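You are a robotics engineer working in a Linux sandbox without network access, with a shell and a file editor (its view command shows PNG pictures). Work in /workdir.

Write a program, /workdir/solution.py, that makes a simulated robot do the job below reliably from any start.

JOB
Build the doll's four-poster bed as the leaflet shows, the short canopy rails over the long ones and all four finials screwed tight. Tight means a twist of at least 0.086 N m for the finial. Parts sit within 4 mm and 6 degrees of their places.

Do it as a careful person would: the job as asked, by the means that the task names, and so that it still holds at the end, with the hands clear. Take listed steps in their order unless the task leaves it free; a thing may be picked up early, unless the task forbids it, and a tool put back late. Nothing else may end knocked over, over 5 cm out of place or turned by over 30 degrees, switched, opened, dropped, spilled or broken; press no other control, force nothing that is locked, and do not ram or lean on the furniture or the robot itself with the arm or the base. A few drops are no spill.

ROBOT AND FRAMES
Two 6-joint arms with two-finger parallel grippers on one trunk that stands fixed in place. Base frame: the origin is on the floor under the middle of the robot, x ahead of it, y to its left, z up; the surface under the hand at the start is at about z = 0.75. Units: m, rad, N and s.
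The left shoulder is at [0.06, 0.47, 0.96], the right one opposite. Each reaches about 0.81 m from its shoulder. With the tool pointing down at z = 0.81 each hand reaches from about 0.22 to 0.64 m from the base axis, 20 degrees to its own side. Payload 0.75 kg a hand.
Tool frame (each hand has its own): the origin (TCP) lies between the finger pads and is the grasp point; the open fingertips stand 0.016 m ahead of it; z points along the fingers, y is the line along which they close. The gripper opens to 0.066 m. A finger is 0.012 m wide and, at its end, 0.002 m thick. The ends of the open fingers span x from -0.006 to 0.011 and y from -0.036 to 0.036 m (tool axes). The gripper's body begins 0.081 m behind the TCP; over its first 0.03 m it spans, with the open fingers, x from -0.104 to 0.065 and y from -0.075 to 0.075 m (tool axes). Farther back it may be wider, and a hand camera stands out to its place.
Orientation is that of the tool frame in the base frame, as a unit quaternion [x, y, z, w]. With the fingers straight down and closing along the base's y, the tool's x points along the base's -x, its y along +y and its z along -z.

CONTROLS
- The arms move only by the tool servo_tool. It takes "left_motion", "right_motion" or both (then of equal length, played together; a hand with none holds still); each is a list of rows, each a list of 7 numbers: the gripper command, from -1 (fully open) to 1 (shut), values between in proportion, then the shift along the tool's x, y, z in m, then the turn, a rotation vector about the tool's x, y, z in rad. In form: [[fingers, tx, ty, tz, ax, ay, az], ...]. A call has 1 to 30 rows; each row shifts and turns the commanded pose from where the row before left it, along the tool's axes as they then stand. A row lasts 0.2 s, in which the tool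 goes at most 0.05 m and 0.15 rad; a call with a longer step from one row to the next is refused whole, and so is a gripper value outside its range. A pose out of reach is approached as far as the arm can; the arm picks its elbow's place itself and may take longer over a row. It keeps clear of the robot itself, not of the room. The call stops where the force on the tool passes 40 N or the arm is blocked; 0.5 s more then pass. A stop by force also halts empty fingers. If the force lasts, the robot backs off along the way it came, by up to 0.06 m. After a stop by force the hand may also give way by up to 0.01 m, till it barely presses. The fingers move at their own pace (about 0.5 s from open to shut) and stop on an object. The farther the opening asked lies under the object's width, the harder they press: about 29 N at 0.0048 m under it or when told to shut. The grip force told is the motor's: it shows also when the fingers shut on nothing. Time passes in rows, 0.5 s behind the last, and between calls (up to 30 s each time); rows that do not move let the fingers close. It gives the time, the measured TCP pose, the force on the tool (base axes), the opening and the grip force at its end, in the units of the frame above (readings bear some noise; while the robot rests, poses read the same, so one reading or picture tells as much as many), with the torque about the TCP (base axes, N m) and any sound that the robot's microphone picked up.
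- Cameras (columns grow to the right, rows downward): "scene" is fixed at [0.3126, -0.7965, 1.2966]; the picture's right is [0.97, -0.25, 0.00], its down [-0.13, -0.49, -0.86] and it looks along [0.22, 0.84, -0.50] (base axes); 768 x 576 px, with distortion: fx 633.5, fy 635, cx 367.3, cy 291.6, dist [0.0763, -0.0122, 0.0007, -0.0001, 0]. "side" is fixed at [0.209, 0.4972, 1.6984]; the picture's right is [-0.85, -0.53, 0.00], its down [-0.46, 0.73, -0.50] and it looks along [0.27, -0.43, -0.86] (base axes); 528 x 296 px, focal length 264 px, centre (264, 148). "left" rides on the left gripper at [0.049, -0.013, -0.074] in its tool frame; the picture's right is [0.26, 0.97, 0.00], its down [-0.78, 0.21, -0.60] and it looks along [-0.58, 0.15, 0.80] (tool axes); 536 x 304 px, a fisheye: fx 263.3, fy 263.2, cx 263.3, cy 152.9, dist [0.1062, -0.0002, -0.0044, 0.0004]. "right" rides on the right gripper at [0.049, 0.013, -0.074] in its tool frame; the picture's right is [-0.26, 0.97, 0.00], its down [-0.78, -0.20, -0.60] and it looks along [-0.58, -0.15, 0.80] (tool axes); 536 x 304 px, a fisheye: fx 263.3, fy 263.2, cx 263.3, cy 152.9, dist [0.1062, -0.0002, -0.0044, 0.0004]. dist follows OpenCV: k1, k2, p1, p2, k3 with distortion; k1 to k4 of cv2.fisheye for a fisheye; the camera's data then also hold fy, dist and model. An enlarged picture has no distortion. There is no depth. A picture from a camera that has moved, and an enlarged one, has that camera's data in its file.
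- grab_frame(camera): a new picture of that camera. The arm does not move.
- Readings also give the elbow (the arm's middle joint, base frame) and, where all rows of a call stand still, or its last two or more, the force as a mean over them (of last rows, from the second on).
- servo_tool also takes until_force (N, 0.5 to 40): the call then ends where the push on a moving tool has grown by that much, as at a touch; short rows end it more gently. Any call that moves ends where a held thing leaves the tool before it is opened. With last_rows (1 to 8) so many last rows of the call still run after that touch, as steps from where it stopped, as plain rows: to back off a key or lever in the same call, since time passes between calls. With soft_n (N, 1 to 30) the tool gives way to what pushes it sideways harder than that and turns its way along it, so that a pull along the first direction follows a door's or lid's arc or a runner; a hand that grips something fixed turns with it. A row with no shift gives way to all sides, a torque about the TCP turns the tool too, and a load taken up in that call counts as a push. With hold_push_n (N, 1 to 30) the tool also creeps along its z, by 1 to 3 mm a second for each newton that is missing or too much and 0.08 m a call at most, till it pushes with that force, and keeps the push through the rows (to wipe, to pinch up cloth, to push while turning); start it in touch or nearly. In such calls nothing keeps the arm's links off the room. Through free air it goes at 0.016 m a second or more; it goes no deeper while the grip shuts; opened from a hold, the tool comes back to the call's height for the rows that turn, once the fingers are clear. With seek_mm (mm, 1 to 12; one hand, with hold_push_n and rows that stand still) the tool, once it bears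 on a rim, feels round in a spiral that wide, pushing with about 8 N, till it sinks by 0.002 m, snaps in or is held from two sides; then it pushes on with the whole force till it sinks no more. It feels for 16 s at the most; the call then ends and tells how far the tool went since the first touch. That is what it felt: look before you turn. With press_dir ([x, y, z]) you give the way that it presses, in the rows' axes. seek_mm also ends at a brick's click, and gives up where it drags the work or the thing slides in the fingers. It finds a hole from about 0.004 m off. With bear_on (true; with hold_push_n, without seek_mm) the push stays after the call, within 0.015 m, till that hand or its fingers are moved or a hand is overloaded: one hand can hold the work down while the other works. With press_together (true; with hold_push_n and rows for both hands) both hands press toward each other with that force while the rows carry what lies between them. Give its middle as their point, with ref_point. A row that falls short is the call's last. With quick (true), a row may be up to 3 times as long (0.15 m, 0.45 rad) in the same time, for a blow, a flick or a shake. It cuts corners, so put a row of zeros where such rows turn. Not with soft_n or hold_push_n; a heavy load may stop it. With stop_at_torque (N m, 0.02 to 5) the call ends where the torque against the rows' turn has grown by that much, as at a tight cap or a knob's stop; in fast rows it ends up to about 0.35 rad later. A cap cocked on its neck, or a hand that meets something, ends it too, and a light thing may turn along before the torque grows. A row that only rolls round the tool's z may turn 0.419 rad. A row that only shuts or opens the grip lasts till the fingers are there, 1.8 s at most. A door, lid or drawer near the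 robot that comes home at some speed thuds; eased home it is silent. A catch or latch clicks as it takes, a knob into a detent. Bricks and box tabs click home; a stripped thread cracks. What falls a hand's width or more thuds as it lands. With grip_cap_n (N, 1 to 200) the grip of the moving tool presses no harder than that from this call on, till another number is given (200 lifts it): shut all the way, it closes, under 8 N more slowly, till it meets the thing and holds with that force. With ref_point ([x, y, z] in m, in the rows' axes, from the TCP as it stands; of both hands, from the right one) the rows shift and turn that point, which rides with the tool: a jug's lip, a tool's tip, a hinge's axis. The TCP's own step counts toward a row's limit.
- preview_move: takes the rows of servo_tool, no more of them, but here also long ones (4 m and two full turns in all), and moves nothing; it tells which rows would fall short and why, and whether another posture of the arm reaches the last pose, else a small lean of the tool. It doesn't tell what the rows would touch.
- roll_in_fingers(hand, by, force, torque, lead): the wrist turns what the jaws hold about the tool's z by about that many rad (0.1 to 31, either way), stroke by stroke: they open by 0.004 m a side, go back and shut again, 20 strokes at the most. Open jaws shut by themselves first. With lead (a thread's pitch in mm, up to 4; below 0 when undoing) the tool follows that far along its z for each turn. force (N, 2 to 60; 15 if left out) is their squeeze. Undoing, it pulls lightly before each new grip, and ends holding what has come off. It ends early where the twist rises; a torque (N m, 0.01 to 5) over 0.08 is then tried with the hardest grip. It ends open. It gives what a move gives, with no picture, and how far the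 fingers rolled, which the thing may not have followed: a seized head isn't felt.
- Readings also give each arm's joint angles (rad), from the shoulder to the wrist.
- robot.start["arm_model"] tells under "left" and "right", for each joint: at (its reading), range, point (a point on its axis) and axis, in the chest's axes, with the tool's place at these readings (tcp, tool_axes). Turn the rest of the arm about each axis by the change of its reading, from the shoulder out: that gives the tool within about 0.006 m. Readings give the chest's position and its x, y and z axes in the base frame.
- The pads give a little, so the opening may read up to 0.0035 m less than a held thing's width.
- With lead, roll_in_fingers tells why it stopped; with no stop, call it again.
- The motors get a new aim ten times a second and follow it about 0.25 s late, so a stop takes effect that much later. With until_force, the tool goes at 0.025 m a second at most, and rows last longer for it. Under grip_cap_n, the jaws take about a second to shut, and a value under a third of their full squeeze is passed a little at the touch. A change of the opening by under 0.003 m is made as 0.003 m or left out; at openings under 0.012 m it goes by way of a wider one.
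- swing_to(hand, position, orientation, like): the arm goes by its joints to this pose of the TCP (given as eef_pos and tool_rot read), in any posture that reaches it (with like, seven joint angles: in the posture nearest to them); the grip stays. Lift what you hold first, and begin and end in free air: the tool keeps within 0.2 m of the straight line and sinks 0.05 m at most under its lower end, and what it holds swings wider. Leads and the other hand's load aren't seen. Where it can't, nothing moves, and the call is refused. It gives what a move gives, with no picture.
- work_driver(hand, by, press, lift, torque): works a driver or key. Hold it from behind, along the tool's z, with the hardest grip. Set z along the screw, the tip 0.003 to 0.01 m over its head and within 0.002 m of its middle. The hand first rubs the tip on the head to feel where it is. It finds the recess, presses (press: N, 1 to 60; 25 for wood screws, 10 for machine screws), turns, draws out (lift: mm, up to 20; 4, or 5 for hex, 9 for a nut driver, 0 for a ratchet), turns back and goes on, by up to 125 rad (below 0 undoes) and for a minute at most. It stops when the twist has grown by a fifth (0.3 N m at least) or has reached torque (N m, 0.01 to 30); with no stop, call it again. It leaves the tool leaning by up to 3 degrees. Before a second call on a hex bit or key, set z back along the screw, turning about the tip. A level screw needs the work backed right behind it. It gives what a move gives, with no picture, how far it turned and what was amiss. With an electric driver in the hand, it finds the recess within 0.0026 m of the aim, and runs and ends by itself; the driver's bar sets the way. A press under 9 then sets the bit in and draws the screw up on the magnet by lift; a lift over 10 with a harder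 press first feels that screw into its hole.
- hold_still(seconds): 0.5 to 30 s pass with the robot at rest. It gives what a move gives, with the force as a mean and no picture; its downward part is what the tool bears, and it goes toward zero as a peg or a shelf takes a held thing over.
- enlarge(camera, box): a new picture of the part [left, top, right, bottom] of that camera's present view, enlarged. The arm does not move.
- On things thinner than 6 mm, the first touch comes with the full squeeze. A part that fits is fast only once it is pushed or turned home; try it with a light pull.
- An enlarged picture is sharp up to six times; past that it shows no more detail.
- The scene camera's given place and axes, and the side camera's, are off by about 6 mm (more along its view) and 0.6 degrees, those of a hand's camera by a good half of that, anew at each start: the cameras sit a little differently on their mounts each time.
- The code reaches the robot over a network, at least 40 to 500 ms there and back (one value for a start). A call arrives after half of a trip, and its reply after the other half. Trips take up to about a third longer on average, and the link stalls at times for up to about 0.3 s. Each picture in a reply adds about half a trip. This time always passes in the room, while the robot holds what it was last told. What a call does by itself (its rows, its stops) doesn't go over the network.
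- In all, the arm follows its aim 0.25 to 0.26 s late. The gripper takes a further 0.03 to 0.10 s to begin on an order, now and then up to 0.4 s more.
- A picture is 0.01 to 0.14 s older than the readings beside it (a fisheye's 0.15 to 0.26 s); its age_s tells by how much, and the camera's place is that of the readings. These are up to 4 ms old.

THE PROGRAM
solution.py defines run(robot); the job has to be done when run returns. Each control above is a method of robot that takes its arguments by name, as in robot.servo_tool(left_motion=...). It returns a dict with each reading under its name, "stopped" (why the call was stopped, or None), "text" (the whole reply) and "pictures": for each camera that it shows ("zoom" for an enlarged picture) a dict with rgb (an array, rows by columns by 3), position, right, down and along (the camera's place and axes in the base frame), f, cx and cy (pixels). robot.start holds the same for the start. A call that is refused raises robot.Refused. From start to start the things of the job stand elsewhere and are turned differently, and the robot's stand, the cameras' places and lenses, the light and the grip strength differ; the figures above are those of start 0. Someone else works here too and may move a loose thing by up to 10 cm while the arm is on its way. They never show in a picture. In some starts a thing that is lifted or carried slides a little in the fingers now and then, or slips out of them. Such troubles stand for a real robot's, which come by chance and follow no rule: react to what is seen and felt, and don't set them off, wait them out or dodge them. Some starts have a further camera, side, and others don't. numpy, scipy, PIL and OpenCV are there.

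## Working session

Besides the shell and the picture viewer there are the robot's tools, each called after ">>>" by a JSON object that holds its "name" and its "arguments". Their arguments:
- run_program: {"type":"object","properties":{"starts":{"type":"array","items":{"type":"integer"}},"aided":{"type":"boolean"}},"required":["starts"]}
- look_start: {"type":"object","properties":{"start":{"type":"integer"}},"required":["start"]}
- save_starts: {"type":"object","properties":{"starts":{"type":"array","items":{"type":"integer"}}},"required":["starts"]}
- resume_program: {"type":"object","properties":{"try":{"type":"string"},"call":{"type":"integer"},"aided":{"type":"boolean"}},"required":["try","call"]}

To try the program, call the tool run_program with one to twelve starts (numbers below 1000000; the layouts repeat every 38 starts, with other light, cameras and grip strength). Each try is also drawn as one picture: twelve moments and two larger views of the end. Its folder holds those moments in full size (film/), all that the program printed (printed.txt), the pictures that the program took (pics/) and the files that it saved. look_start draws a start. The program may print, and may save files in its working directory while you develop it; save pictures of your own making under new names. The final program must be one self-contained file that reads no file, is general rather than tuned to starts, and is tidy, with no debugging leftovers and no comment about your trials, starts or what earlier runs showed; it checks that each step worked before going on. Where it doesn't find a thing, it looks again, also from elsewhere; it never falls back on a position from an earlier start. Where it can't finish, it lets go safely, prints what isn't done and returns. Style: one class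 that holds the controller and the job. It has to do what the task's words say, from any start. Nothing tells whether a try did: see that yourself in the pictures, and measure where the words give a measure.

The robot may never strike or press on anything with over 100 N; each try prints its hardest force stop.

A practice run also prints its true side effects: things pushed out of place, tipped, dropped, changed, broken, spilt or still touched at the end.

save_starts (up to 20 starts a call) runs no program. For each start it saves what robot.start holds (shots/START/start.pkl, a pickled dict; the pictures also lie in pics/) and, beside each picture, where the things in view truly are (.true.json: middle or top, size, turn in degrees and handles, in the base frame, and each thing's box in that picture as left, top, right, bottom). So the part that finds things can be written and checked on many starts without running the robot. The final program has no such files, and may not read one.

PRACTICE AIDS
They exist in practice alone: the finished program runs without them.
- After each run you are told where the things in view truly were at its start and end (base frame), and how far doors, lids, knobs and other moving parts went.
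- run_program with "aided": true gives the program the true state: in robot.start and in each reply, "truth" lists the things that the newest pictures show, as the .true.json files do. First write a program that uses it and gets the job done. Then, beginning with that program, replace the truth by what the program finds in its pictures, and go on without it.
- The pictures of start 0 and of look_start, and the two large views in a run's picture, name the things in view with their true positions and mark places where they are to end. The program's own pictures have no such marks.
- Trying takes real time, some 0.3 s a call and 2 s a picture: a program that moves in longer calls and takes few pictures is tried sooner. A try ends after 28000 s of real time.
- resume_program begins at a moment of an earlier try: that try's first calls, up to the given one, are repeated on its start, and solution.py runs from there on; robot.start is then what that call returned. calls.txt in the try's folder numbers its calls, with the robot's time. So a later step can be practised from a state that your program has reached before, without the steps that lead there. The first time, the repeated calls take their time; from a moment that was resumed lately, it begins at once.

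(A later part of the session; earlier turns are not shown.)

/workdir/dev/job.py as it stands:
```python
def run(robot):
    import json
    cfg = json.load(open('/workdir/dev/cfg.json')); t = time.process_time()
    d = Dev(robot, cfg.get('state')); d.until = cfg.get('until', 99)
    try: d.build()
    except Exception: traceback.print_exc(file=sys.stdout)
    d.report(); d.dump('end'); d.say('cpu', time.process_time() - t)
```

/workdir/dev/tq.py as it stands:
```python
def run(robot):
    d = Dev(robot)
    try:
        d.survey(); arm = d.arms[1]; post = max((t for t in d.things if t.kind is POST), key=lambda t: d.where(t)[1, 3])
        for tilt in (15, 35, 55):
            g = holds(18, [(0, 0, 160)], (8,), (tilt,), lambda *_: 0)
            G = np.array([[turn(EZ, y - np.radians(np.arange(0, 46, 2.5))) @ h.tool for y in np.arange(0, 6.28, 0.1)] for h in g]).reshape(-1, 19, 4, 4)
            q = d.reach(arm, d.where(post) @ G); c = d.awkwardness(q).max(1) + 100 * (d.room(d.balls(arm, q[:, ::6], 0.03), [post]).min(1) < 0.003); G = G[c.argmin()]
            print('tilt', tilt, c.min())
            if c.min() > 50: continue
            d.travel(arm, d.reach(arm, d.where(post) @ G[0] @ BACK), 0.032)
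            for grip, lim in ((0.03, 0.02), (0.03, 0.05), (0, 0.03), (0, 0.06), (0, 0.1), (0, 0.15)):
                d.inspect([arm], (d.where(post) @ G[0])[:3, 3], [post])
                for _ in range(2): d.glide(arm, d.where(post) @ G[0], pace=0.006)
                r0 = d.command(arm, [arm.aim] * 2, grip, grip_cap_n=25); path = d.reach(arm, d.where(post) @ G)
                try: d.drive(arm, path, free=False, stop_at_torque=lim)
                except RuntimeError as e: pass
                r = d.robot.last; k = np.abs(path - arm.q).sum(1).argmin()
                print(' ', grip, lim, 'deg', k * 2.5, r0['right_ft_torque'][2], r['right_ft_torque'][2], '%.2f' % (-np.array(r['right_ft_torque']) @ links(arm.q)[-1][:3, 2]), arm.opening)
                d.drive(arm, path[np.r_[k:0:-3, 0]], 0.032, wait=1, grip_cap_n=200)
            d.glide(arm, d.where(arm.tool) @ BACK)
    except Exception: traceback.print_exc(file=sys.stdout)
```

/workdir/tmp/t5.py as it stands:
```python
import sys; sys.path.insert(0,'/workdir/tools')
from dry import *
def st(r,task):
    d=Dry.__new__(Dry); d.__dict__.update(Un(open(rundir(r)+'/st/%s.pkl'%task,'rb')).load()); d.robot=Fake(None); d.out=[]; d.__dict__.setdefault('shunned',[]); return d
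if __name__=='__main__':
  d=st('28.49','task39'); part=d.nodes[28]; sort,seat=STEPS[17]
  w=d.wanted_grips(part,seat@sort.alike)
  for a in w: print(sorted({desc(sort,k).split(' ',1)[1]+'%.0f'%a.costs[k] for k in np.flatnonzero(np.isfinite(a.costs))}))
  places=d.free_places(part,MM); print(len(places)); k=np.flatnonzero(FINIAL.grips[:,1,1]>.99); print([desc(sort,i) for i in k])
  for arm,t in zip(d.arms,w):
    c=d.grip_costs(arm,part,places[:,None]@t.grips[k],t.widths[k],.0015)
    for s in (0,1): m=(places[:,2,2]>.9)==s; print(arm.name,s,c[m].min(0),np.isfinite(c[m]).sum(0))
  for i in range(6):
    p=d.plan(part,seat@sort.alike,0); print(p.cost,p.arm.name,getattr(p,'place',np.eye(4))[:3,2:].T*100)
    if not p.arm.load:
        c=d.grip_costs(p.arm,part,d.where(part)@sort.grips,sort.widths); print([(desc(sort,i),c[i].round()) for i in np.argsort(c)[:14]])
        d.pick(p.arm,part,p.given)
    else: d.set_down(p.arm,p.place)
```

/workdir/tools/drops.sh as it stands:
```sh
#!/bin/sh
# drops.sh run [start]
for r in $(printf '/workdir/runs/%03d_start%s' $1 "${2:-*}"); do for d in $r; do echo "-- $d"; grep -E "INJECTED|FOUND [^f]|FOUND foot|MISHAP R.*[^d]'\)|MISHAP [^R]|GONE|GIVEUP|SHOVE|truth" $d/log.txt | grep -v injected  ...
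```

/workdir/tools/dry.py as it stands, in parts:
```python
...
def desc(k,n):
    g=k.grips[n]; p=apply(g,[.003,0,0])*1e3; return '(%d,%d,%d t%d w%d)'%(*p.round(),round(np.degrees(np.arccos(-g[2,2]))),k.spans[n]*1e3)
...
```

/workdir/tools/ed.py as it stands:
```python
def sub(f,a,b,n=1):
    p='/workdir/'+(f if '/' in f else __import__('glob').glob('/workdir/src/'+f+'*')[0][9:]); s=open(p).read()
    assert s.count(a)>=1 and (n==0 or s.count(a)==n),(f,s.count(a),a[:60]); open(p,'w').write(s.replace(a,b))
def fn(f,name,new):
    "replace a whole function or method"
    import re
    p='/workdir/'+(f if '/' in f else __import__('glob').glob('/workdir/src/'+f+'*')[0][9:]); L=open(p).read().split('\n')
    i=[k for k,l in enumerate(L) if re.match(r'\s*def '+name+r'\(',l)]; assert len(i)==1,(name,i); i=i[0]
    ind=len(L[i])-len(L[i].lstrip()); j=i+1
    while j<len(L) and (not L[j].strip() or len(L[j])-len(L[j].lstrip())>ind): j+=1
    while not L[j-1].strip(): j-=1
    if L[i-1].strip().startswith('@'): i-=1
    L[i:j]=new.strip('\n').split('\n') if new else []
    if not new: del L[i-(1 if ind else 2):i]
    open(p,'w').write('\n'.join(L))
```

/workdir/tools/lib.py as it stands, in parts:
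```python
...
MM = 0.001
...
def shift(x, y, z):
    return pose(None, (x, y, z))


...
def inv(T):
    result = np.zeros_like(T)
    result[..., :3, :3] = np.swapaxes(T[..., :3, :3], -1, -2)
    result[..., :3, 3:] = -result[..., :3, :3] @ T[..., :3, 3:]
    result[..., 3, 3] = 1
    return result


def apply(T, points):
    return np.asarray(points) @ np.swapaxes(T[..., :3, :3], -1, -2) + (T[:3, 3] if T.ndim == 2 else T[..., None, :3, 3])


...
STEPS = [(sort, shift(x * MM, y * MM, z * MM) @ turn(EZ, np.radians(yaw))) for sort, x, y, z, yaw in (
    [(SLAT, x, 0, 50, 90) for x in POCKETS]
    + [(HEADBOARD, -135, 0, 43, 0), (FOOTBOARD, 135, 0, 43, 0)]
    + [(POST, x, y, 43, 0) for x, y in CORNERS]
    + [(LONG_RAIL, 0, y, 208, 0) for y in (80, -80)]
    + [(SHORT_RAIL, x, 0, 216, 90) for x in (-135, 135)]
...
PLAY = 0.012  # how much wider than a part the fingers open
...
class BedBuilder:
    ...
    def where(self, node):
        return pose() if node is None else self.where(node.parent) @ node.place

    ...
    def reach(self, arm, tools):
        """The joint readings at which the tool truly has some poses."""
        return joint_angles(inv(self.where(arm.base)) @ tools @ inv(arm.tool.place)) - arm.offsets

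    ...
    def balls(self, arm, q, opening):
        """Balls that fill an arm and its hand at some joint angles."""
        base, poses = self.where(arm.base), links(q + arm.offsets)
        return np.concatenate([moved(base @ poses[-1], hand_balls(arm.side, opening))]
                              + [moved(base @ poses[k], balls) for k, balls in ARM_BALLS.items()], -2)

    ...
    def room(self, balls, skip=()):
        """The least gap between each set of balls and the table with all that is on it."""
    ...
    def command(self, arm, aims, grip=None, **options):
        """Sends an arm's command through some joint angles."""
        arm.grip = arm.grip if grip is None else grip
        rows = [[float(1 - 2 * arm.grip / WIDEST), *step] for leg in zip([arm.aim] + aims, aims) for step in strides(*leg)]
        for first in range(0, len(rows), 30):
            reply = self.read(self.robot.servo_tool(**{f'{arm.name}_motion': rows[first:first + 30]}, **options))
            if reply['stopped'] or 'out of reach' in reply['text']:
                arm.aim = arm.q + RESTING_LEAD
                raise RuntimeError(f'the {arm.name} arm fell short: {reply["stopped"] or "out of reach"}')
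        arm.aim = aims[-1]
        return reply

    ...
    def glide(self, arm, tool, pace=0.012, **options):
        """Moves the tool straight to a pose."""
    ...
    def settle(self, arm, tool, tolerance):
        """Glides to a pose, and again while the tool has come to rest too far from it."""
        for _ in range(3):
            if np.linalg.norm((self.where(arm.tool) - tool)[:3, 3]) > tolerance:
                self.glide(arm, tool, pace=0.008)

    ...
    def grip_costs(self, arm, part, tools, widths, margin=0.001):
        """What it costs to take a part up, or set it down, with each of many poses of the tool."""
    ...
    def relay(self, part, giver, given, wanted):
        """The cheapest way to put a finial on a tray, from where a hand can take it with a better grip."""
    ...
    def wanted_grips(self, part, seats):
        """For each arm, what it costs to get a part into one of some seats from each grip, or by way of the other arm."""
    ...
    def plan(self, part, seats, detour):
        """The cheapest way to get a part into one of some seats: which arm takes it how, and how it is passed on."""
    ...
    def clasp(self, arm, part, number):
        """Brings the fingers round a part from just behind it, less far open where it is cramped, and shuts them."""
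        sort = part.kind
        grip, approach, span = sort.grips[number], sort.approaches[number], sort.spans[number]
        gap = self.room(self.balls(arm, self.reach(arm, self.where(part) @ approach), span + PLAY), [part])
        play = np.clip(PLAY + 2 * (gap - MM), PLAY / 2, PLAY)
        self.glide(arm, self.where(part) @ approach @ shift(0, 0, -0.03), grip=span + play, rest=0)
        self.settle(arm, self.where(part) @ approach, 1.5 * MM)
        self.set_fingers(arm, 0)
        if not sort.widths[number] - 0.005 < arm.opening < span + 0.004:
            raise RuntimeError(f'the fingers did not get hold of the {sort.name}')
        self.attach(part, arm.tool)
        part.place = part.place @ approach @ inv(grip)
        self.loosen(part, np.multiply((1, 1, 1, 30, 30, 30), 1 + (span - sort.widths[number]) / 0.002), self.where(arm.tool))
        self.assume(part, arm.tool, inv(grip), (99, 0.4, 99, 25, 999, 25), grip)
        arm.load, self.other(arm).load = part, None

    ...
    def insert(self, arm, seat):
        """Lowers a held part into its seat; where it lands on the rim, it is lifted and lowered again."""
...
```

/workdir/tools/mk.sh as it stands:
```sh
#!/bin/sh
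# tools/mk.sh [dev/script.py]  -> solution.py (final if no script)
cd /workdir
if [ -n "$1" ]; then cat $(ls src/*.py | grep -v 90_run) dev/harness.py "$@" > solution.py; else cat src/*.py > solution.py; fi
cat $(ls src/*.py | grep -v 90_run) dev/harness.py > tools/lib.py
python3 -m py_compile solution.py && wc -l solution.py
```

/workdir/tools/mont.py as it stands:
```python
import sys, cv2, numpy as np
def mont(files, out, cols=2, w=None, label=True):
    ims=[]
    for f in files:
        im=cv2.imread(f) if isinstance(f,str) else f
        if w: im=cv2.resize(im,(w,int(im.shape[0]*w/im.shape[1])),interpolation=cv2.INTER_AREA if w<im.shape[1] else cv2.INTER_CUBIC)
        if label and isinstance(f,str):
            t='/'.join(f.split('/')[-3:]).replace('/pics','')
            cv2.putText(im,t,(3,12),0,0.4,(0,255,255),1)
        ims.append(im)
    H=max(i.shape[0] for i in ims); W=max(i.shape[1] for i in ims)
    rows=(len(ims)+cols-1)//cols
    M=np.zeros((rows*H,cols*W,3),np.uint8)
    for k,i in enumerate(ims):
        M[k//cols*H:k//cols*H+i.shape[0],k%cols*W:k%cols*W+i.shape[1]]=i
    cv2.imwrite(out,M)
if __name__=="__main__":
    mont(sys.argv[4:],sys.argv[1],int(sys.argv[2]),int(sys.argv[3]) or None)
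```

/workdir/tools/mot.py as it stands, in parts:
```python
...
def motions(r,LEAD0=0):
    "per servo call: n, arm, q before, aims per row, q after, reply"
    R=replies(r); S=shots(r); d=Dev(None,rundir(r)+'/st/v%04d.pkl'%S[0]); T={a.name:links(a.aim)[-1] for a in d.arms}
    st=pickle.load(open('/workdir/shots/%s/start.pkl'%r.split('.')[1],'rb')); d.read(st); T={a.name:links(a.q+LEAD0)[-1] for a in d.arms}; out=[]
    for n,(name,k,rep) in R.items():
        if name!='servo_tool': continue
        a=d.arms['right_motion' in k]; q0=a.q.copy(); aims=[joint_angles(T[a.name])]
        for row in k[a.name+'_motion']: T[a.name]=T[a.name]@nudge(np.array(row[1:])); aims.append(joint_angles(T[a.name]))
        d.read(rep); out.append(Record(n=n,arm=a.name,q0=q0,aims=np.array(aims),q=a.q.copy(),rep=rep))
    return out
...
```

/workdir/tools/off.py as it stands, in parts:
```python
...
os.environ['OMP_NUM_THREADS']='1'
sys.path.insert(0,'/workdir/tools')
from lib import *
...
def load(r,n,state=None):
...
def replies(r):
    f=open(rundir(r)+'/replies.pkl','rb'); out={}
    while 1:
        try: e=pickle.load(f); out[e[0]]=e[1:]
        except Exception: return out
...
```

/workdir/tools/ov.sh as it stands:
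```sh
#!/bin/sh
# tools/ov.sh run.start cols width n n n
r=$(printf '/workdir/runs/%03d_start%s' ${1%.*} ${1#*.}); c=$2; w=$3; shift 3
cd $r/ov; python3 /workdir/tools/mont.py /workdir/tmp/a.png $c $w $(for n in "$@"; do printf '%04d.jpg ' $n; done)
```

View /workdir/tmp/a.png

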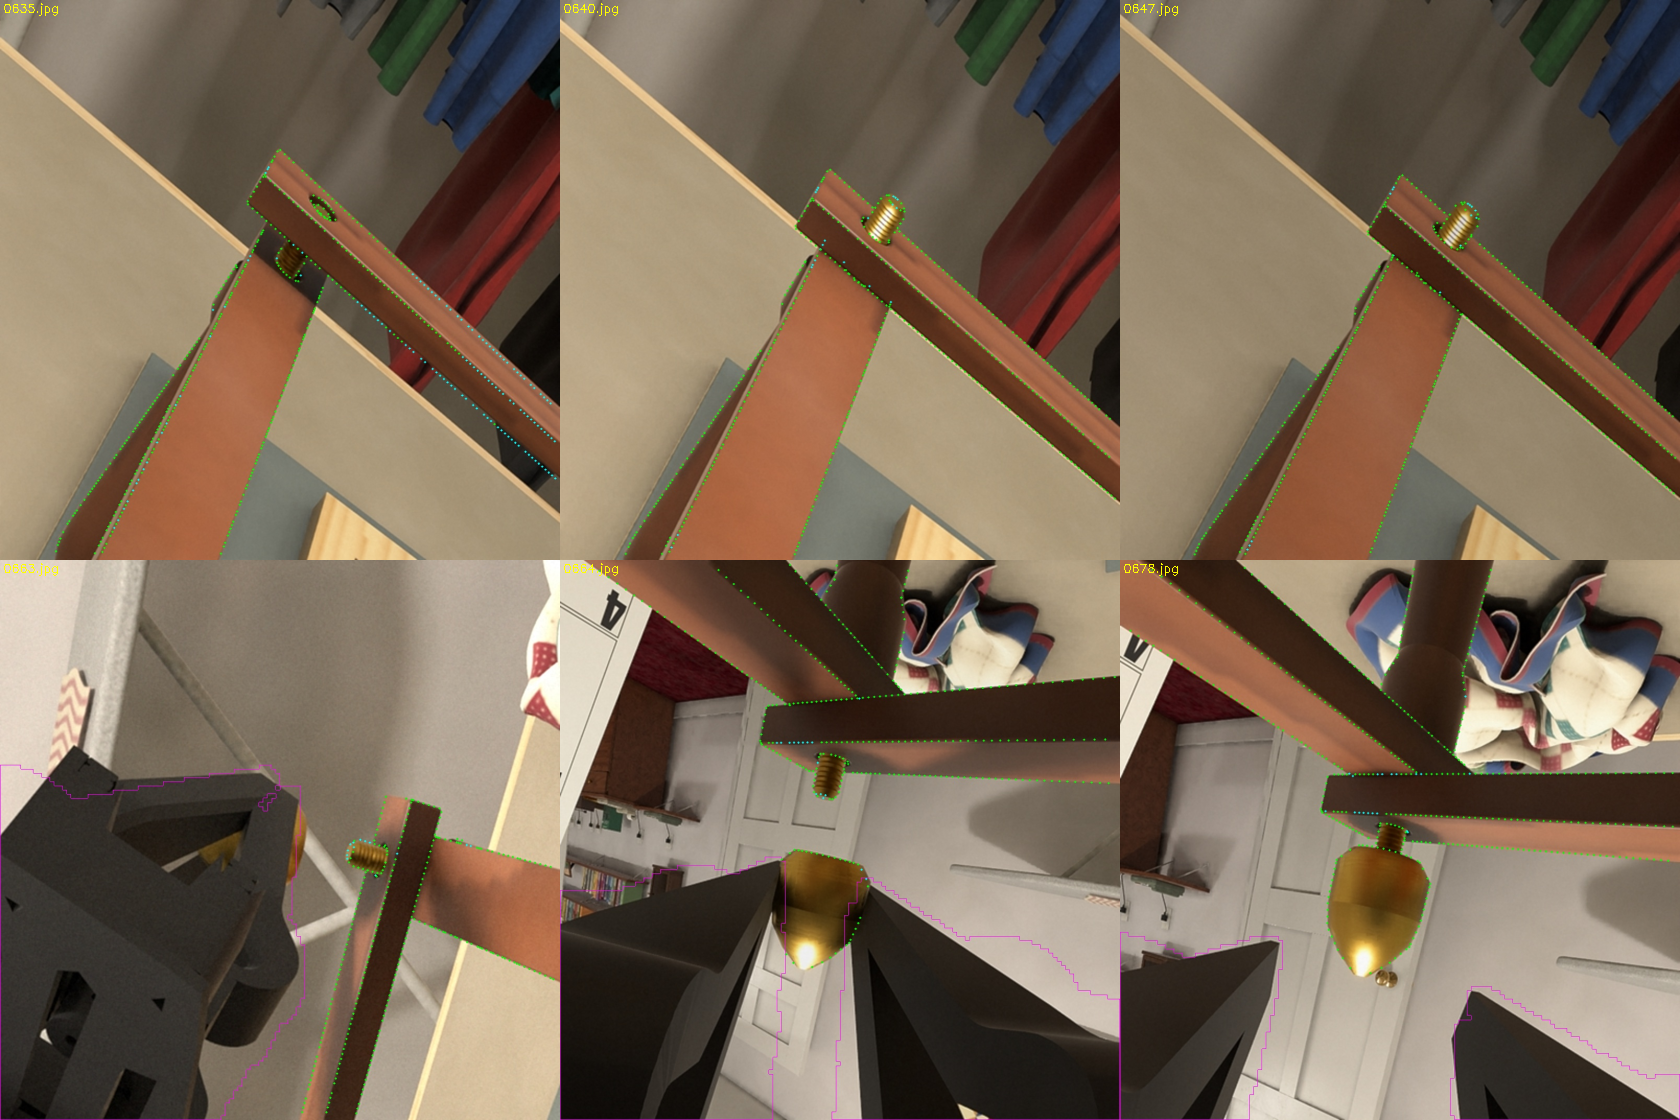

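```bash
cd /workdir && tools/ov.sh 30.78 3 420 901 917 921 936 942 938; grep -E "FOUND finial" runs/030_start78/log.txt; cat > tmp/t6.py <<'E'
import sys; sys.path.insert(0,'/workdir/tools')
from off import *
R=replies('30.78')
for n in list(range(900,909))+list(range(920,928)):
    name,k,r=R[n]
    if name=='servo_tool': print(n,np.array(r['right_eef_pos'])*1e3,r['right_contact_force'],r['right_ft_torque'],r['right_opening'],r['right_grip_force'],len(k.get('right_motion',[])))
    else: print(n,[t for t in r['truth'] if t[0]=='finial'])
d,v=load('30.78',901)
for f in d.finials: print(f.number,d.where(f)[:3,2:].T*1e3, apply(inv(d.where(d.trays[2])),d.where(f)[:3,3])*1e3)
E
python3 tmp/t6.py
```

```text
#75 FOUND finial 26 [ 299.4 -367.2  759.6] up [-96.9  12.  -21.8]
#79 FOUND finial 27 [ 299.8 -245.5  761.1] up [-97.  -10.9 -21.8]
#83 FOUND finial 28 [ 371.5 -431.7  767.9] up [-99.9   2.1  -4.7]
#87 FOUND finial 29 [ 342.8 -330.1  768.5] up [-99.   13.9  -3.4]
#874 FOUND finial 29 [ 352.4 -324.2  768.7] up [-99.  -14.2  -2.2]
900 [ 276.8 -328.9  799. ] [1.6, 3.5, 5.3] [-0.22, 0.14, -0.12] 0.0661 0.0 2
901 [('finial', [0.289, -0.241, 0.76], -159.0, 101)]
902 [ 278.6 -337.6  786.7] [1.6, 3.7, 4.6] [-0.24, 0.1, -0.12] 0.0269 0.0 2
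903 [ 283.2 -353.5  765.9] [-2.4, 6.8, 17.7] [-0.37, -0.07, -0.13] 0.0266 0.0 5
904 [ 283.5 -353.7  765.7] [-3.2, 7.2, 21.4] [-0.42, -0.11, -0.07] 0.0266 0.0 2
905 [ 283.5 -353.7  765.7] [-3.3, 6.6, 21.5] [-0.03, -0.21, 0.02] 0.0266 0.0 2
906 [ 285.2 -354.3  766.8] [-2.0, -1.7, 3.2] [0.19, -0.12, 0.17] 0.0193 32.5 2
907 [ 285.2 -354.4  766.8] [3.4, 6.4, 0.7] [0.11, -0.02, -0.03] 0.0193 33.3 1
908 [ 285.  -354.5  766.8] [4.0, 4.6, -1.4] [0.1, -0.03, -0.04] 0.0333 0.0 2
920 [ 282.2 -349.8  812.4] [1.0, 3.1, 5.4] [-0.18, 0.2, -0.08] 0.0661 0.2 9
921 [('finial', [0.289, -0.241, 0.76], -159.0, 101)]
922 [ 286.1 -353.2  797.7] [2.1, 3.5, 5.6] [-0.19, 0.15, -0.07] 0.0269 0.0 2
923 [ 290.2 -359.2  770.6] [-3.5, 4.6, 18.1] [-0.14, -0.05, -0.07] 0.0263 0.0 5
924 [ 291.4 -359.7  770.8] [-9.3, -2.8, 16.6] [-0.02, -0.12, -0.09] 0.0266 0.0 2
925 [ 291.5 -359.7  770.7] [-11.4, -3.1, 22.3] [-0.35, -0.1, 0.0] 0.0266 0.1 2
926 [ 292.5 -359.3  771.2] [0.8, 4.2, 5.9] [-0.13, 0.06, -0.11] 0.0193 33.1 2
927 [ 292.3 -359.3  771.3] [7.4, 4.3, -0.9] [-0.12, 0.04, -0.03] 0.0199 32.7 1
26 [[ -15.3  977.3 -211.3]
 [ 301.6 -378.9  762.5]] [  21.2 -158.8   12.6]
27 [[-246.7 -945.1 -214.3]
 [ 301.1 -231.3  761.9]] [-126.4 -158.5   12.1]
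28 [[  9.9 -14.9 999.8]
 [597.6  87.2 980.3]] [-443.4  139.5  230.5]
29 [[ -3.4 -10.3 999.9]
 [439.   73.1 979.9]] [-430.   -19.1  230.1]
```

View /workdir/tmp/a.png

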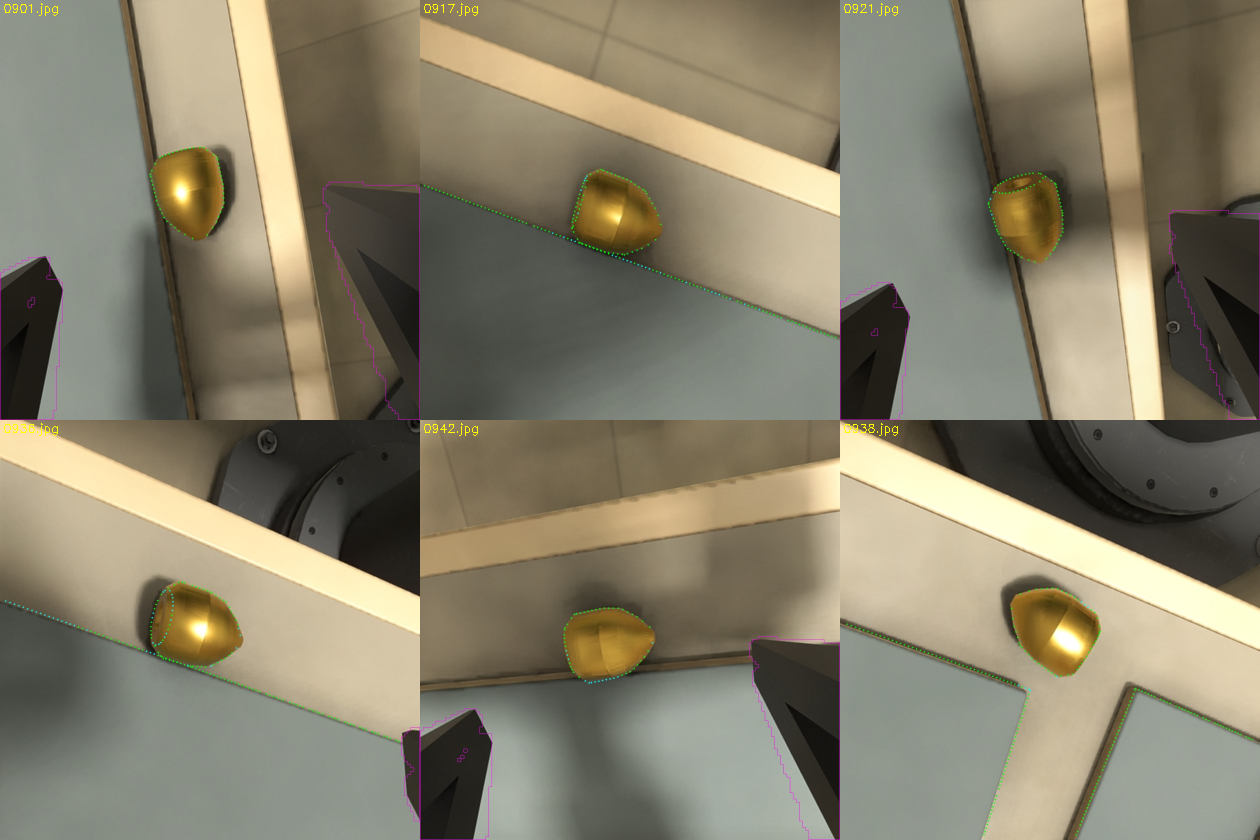

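```bash
cd /workdir && cat tools/dry.py; cat > tmp/t6.py <<'E'
import sys; sys.path.insert(0,'/workdir/tmp')
from t5 import *
d=st('30.78','task36'); sort,seat=STEPS[16]
for part in d.finials[:2]:
  arm=d.arms[1]
  c=d.grip_costs(arm,part,d.where(part)@sort.approaches,sort.spans)
  w=d.wanted_grips(part,seat@sort.alike)
  print([(desc(sort,i),c[i].round(),w[1].costs[i].round(),round(1e3*d.room(d.balls(arm,d.reach(arm,d.where(part)@sort.approaches[i]),sort.spans[i]+PLAY),[part]),1)) for i in np.argsort(c)[:14]])
  for i in range(3):
    p=d.plan(part,seat@sort.alike,0); print(p.cost,p.arm.name,desc(sort,p.given),hasattr(p,'place'))
  given = Record(grips=sort.grips, widths=sort.widths, costs=c + 0.4 * sort.costs)
  print(d.relay(part,arm,given,w).cost)
E
python3 tmp/t6.py | sed 's/np.float64//g'
```

```text
# kinematic dry run of the planner on the known layouts: dry.py start...
import sys; sys.path.insert(0,'/workdir/tools')
from off import *
import json
class Fake:
    def __init__(s,st): s.start=st; s.calls=0; s.rows=0
class Dry(BedBuilder):
    def say(s,*a): pass
    def drive(s,arm,path,grip=None,**k):
        s.robot.calls+=1; s.robot.rows+=len(path)
        if grip is not None: arm.grip=arm.opening=grip
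        if len(path):
            if not ((np.array(path)>JOINT_RANGE[0]-0.09)&(np.array(path)<JOINT_RANGE[1]+0.09)).all() and s.frame: s.out.append('RANGE! %s %s>%s'%('/'.join(f.name for f in traceback.extract_stack()[-4:-1]),(arm.q*100).astype(int),(path[-1]*100).astype(int)))
            arm.q=arm.aim=np.array(path[-1]); s.pose_joints(arm)
    def travel(s,arm,goal,grip=None): s.goal=goal; super().travel(arm,goal,grip)
    def clasp(s,arm,part,n): s.w=part.kind.widths[n]-.001; super().clasp(arm,part,n)
    def set_fingers(s,arm,o): arm.grip=o; arm.opening=o or s.w
    def shove(s,part): t=time.process_time(); w=min(s.pushes(part),key=lambda w:w.cost,default=None); s.out.append('shove %s %.1fs'%(w and (round(w.cost),w.arm.name,((w.end-w.start)[:3,3]*1e3).round()),time.process_time()-t))
    def inspect(s,*a,**k): return []
    def command(s,arm,aims,grip=None,**k):
        if grip is not None: arm.grip=arm.opening=grip
    def photograph(s,*a): return None
    def pick(s,arm,part,n): s.out.append('pick %s%s'%(arm.name[0],desc(part.kind,n))); super().pick(arm,part,n)
    def hand_over(s,g,t,part,n,place): s.out.append('over %s%s'%(t.name[0],desc(part.kind,n))); super().hand_over(g,t,part,n,place)
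    def set_down(s,arm,place): part=arm.load; s.out.append('down %s up%.0f'%((place[:2,3]*100).round(),place[2,2])); super().set_down(arm,place); s.reset(part,None,place,1)
    def insert(s,arm,seat):
        part=arm.load; tool=lambda h: s.where(s.frame)@shift(0,0,h)@seat@inv(part.place)
        s.travel(arm,s.reach(arm,tool(part.kind.entry+HOVER)))
        s.watch(s.other(arm),apply(s.where(s.frame)@shift(0,0,part.kind.entry+.006)@seat,part.kind.ends),np.eye(3)*1e-7)
        s.glide(arm,tool(0)); s.out.append('q2 %.2f q4 %.2f'%(arm.q[2],arm.q[4])); s.let_go(arm,s.frame)
def desc(k,n):
    g=k.grips[n]; p=apply(g,[.003,0,0])*1e3; return '(%d,%d,%d t%d w%d)'%(*p.round(),round(np.degrees(np.arccos(-g[2,2]))),k.spans[n]*1e3)
def world(s,F=None):
    st=pickle.load(open(f'/workdir/shots/{s}/start.pkl','rb')); best={}
    for f in glob.glob(f'/workdir/shots/{s}/pics/*.true.json'):
        j=json.load(open(f)); j=j if isinstance(j,list) else j.get('things',j)
        for name in {t['name'] for t in j}:
            L=[t for t in j if t['name']==name]
            if len(L)>len(best.get(name,[])): best[name]=L
    d=Dry(Fake(st)); d.out=[]
    P=lambda t: shift(*t['centre'][:2],TABLE)@turn(EZ,np.radians(-abs(t['yaw']) if t['yaw']<0 else t['yaw']-180))
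    d.frame.place=P(best['doll bed frame'][0])
    for t,name in zip(d.trays,('long canopy rail','bed slat','doll bed headboard')):
        c=t.kind.contents[0][1][:2,3]; t.place=P(min(best[name],key=lambda t:t['centre'][0]))@shift(*-c,0)
    r=np.random.default_rng(s); n=0
    while n<4:
        p=apply(t.place,[r.uniform(-.15,.15),r.uniform(-.17,-.06),0]); g=d.ground(p+0.016*np.mgrid[-1:2,-1:2,0:1].reshape(3,-1).T,d.things)
        if np.ptp(g)<1e-3 and g[0]<.76: d.finials[n].place=shift(*p[:2],g[0])@turn(EZ,r.uniform(0,7))@FINIAL.rests[r.random()<.7]; n+=1
    for a in d.arms: a.q=a.aim=d.resting(a); d.pose_joints(a)
    return d
if __name__=='__main__':
  verbose='-v' in sys.argv
  for s in [int(a) for a in sys.argv[1:] if a!='-v']:
    d=world(s); T=time.process_time(); tot=[]
    for k,(sort,seat) in enumerate(STEPS):
        d.out=[]; t=time.process_time(); bad=False
        try: d.insert(*d.fetch([x for x in d.things if x.kind is sort and x.parent is not d.frame],seat@sort.alike))
        except RuntimeError as e:
            Dev.dump(d,'dry%d_%d'%(s,k),goal=getattr(d,'goal',None)); d.out.append('FAIL %s %s'%(e,'/'.join(f.name for f in traceback.extract_tb(e.__traceback__)[1:]))); part=([a.load for a in d.arms if a.load]+[x for x in d.things if x.kind is sort and x.parent is not d.frame])[0]; d.reset(part,d.frame,seat,.1)
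            for a in d.arms: a.load=None; a.q=d.resting(a); d.pose_joints(a)
        if k==17:
            for f in [x for x in d.things if x.kind is FINIAL]:
                try: a,g=d.widest_stroke(f); tot.append('%s%d/t%.0f'%(a.name[0],len(g),np.degrees(np.arccos(-g[0][2,2]))))
                except RuntimeError as e: tot.append('NONE')
            strokes=tot[-4:]
        tot+=d.out
        if verbose or any('FAIL' in o or '!' in o for o in d.out): print(' ',s,k,sort.name,*d.out,'%.1fs'%(time.process_time()-t))
    print(s,d.frame.place[:2,3]*1e3,'calls',d.robot.calls,'rows',d.robot.rows,'overs',sum(o[:4]=='over' for o in tot),'downs',sum(o[:4]=='down' for o in tot),'cpu %.0f'%(time.process_time()-T),*strokes,flush=True)
[('(-10,0,13 t90 w26)', (51.0), (inf), (-1.7)), ('(-10,-3,13 t90 w26)', (54.0), (inf), (-2.0)), ('(-10,0,13 t90 w26)', (54.0), (inf), (-1.9)), ('(-10,3,13 t90 w26)', (55.0), (inf), (-2.0)), ('(-9,2,14 t65 w21)', (57.0), (3.0), (-2.3)), ('(-10,3,9 t90 w21)', (57.0), (6.0), (-2.2)), ('(-9,3,12 t78 w21)', (58.0), (4.0), (-2.3)), ('(-10,-3,13 t90 w26)', (61.0), (inf), (-2.7)), ('(-5,9,13 t90 w26)', (inf), (inf), (-24.2)), ('(-5,9,13 t90 w26)', (inf), (inf), (-63.5)), ('(-7,7,13 t90 w26)', (inf), (inf), (-14.6)), ('(-7,7,13 t90 w26)', (inf), (inf), (-60.6)), ('(-9,5,13 t90 w26)', (inf), (inf), (-2.7)), ('(-9,5,13 t90 w26)', (inf), (inf), (-25.6))]
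59.719009812532235 right (-9,2,14 t65 w21) False
59.719009812532235 right (-9,2,14 t65 w21) False
59.719009812532235 right (-9,2,14 t65 w21) False
63.772983470982
[('(-10,0,13 t90 w26)', (58.0), (inf), (-2.3)), ('(-9,-2,6 t110 w21)', (58.0), (inf), (-2.4)), ('(-10,0,13 t90 w26)', (60.0), (inf), (-2.5)), ('(-9,5,13 t90 w26)', (60.0), (inf), (-2.6)), ('(-10,3,13 t90 w26)', (61.0), (inf), (-2.6)), ('(-3,10,13 t90 w26)', (inf), (inf), (-91.7)), ('(-5,9,13 t90 w26)', (inf), (inf), (-19.6)), ('(-5,9,13 t90 w26)', (inf), (inf), (-55.1)), ('(-7,7,13 t90 w26)', (inf), (inf), (-13.0)), ('(-7,7,13 t90 w26)', (inf), (inf), (-21.3)), ('(-9,5,13 t90 w26)', (inf), (inf), (-3.6)), ('(-10,3,13 t90 w26)', (inf), (inf), (-3.3)), ('(7,7,13 t90 w26)', (inf), (inf), (-196.9)), ('(5,9,13 t90 w26)', (inf), (inf), (-147.3))]
70.13038492929769 right (-9,-2,6 t110 w21) True
70.128974595251 right (-9,-2,6 t110 w21) True
70.1279557980268 right (-9,-2,6 t110 w21) True
70.12754910739537
```

```bash
cd /workdir && cat > tmp/e.py <<'E'
import sys; sys.path.insert(0,'/workdir/tools')
from ed import *
sub('75','''        """Brings the fingers round a part from just behind it, less far open where it is cramped, and shuts them."""
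        sort = part.kind
        grip, approach, span = sort.grips[number], sort.approaches[number], sort.spans[number]
        gap = self.room(self.balls(arm, self.reach(arm, self.where(part) @ approach), span + PLAY), [part])
        play = np.clip(PLAY + 2 * (gap - MM), PLAY / 2, PLAY)
        self.glide(arm, self.where(part) @ approach @ shift(0, 0, -0.03), grip=span + play, rest=0)
        self.settle(arm, self.where(part) @ approach, 1.5 * MM)
''','''        """Brings the fingers round a part from just behind it, less open and less deep where it is cramped, and shuts them."""
        sort = part.kind
        grip, approach, span = sort.grips[number], sort.approaches[number], sort.spans[number]
        tool = self.where(part) @ approach
        gap = self.room(self.balls(arm, self.reach(arm, tool), span + PLAY), [part])
        opening = span + np.clip(PLAY + 2 * (gap - MM), PLAY / 2, PLAY)
        gap = self.room(self.balls(arm, self.reach(arm, tool), opening), [part])
        self.glide(arm, tool @ shift(0, 0, -0.03), grip=opening, rest=0)
        self.settle(arm, tool @ shift(0, 0, np.clip(gap, -2.5 * MM, 0)), 1.5 * MM)
''')
E
python3 tmp/e.py && tools/mk.sh dev/job.py && cat dev/cfg.json && python3 tools/dry.py 2 5 && tools/drops.sh 30 79 && tools/drops.sh 30 81
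```

```text
2150 solution.py
{"until":99,"odds":{"slat":0.3,"headboard":0.5,"footboard":0.5,"post":0.2,"long rail":0.3,"short rail":0.4,"finial":0.5}}
2 [519. -52.] calls 172 rows 1821 overs 4 downs 0 cpu 40 r45/t0 l25/t15 l14/t45 r17/t45
5 [516. 106.] calls 182 rows 2037 overs 4 downs 1 cpu 40 r10/t55 l22/t35 r20/t35 l45/t0
-- /workdir/runs/030_start79
#129 INJECTED drop of slat 14 [414.7 265.8 827.6]
#160 FOUND slat 14 [408.7 262.8 770.7] up [-0.4 1.3 100. ]
#170 INJECTED drop of slat 17 [509.1 77.9 854. ]
#200 FOUND slat 17 [526.5 158.4 766.3] up [-13.3 -0.6 99.1]
#200 truth bed slat [521. 154. 766.] -82.0 8
#240 INJECTED drop of slat 15 [426.4 172. 824.5]
#274 FOUND slat 15 [447.8 169.6 768.4] up [-15.9 -1.6 98.7]
#274 truth bed slat [442. 167. 768.] -90.0 9
#390 INJECTED drop of headboard 20 [457.5 -255.4 867.9]
#418 FOUND headboard 20 [456.7 -249.8 799.7] up [-89.8 -0. 44.1]
#418 truth doll bed headboard [450. -254. 798.] -89.0 64
#519 INJECTED drop of footboard 21 [475.2 -283.7 867.3]
#548 FOUND footboard 21 [466.7 -284.1 774.9] up [-100. 1.8 -2.5]
#548 truth doll bed footboard [461. -288. 776.] 27.0 90
#552 SHOVE True
#552 MISHAP ('no grip brings the footboard to its place') install/install/fetch
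#580 FOUND footboard 21 [447.3 -233.9 764.9] up [-94.4 6. -32.5]
#580 truth doll bed footboard [441. -238. 765.] 90.0 109
#618 SHOVE True
#618 MISHAP ('no grip brings the footboard to its place') install/install/fetch
#618 GIVEUP 5
#739 INJECTED drop of post 23 [534.7 -280.5 910.2]
#766 FOUND post 23 [706.5 -357.8 759.6] up [-100. 1.1 -0.8]
#766 truth doll bed footboard [464. -235. 761.] 90.0 102
#766 truth bedpost [700. -363. 760.] 48.0 91
#771 SHOVE True
#771 MISHAP ('no grip brings the post to its place') install/install/fetch
#795 FOUND post 23 [678.8 -387.1 759.8] up [-100. 1. -0.8]
#795 truth doll bed footboard [464. -235. 761.] 90.0 102
#795 truth bedpost [672. -392. 760.] 34.0 91
#827 INJECTED drop of long rail 12 [385.9 -72.3 979.5]
#855 FOUND long rail 12 [408.4 -72. 759.6] up [0.6 100. 1.4]
#855 truth doll bed footboard [464. -235. 761.] 90.0 102
#855 truth long canopy rail [403. -76. 759.] -97.0 90
#863 INJECTED drop of long rail 13 [414.9 -70.1 1022.9]
#893 FOUND long rail 13 [396.9 -67.4 755. ] up [0.7 -1. 100. ]
#893 truth doll bed footboard [464. -235. 761.] 90.0 102
#893 truth long canopy rail [406. -76. 759.] -96.0 90
#897 SHOVE True
#897 MISHAP ('no grip brings the long rail to its place') install/install/fetch
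#973 truth doll bed footboard [477. -233. 761.] 90.0 101
#973 truth long canopy rail [422. -87. 759.] -95.0 90
#973 GONE long rail 12
#979 SHOVE True
#979 MISHAP ('no grip brings the long rail to its place') install/install/fetch
#979 GIVEUP 10
-- /workdir/runs/030_start81
#118 INJECTED drop of slat 16 [517.3 273.5 844.9]
#146 FOUND slat 16 [475.5 332.1 769.6] up [14.1 -3.3 98.9]
#146 truth bed slat [455. 336. 770.] -70.0 9
#340 INJECTED drop of footboard 21 [523.6 -74. 866.4]
#371 FOUND footboard 21 [508.7 -107.5 791.9] up [0.1 -1. 100. ]
#413 INJECTED drop of post 22 [557.5 -158. 899.8]
#445 FOUND post 22 [587. -161.8 849.7] up [-27. 21.9 93.7]
#445 truth bedpost [567. -157. 849.] -107.0 19
#445 truth bedpost [590. -183. 854.] -90.0 5
#454 INJECTED drop of post 24 [580. -233.7 896.4]
#491 FOUND post 24 [659.2 -136.5 762. ] up [-84.6 -53.1 -4. ]
#491 truth bedpost [567. -157. 849.] -107.0 19
#491 truth bedpost [590. -183. 854.] -90.0 5
#491 truth bedpost [639. -132. 762.] 16.0 92
#594 SHOVE False
#594 MISHAP ('no grip brings the post to its place') install/install/fetch
#615 SHOVE False
#615 MISHAP ('no grip brings the post to its place') install/install/fetch
#637 SHOVE False
#637 MISHAP ('no grip brings the post to its place') install/install/fetch
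#667 SHOVE True
#667 MISHAP ('no grip brings the post to its place') install/install/fetch
#667 GIVEUP 9
```

```bash
cd /workdir && rm -rf runs/*/st/v* runs/*/ov; du -sh runs/* | sort -h | tail -3; du -sh runs/030_start78/*; rm -f dev/STOP; cp -r src tmp/src_v6
```

```text
179M	runs/030_start80
181M	runs/030_start79
191M	runs/030_start77
24K	runs/030_start78/calls.txt
3.3M	runs/030_start78/film
1.5M	runs/030_start78/film.png
156K	runs/030_start78/log.txt
4.0K	runs/030_start78/out.txt
157M	runs/030_start78/pics
0	runs/030_start78/printed.txt
1.4M	runs/030_start78/replies.pkl
124K	runs/030_start78/solution.py
13M	runs/030_start78/st
```

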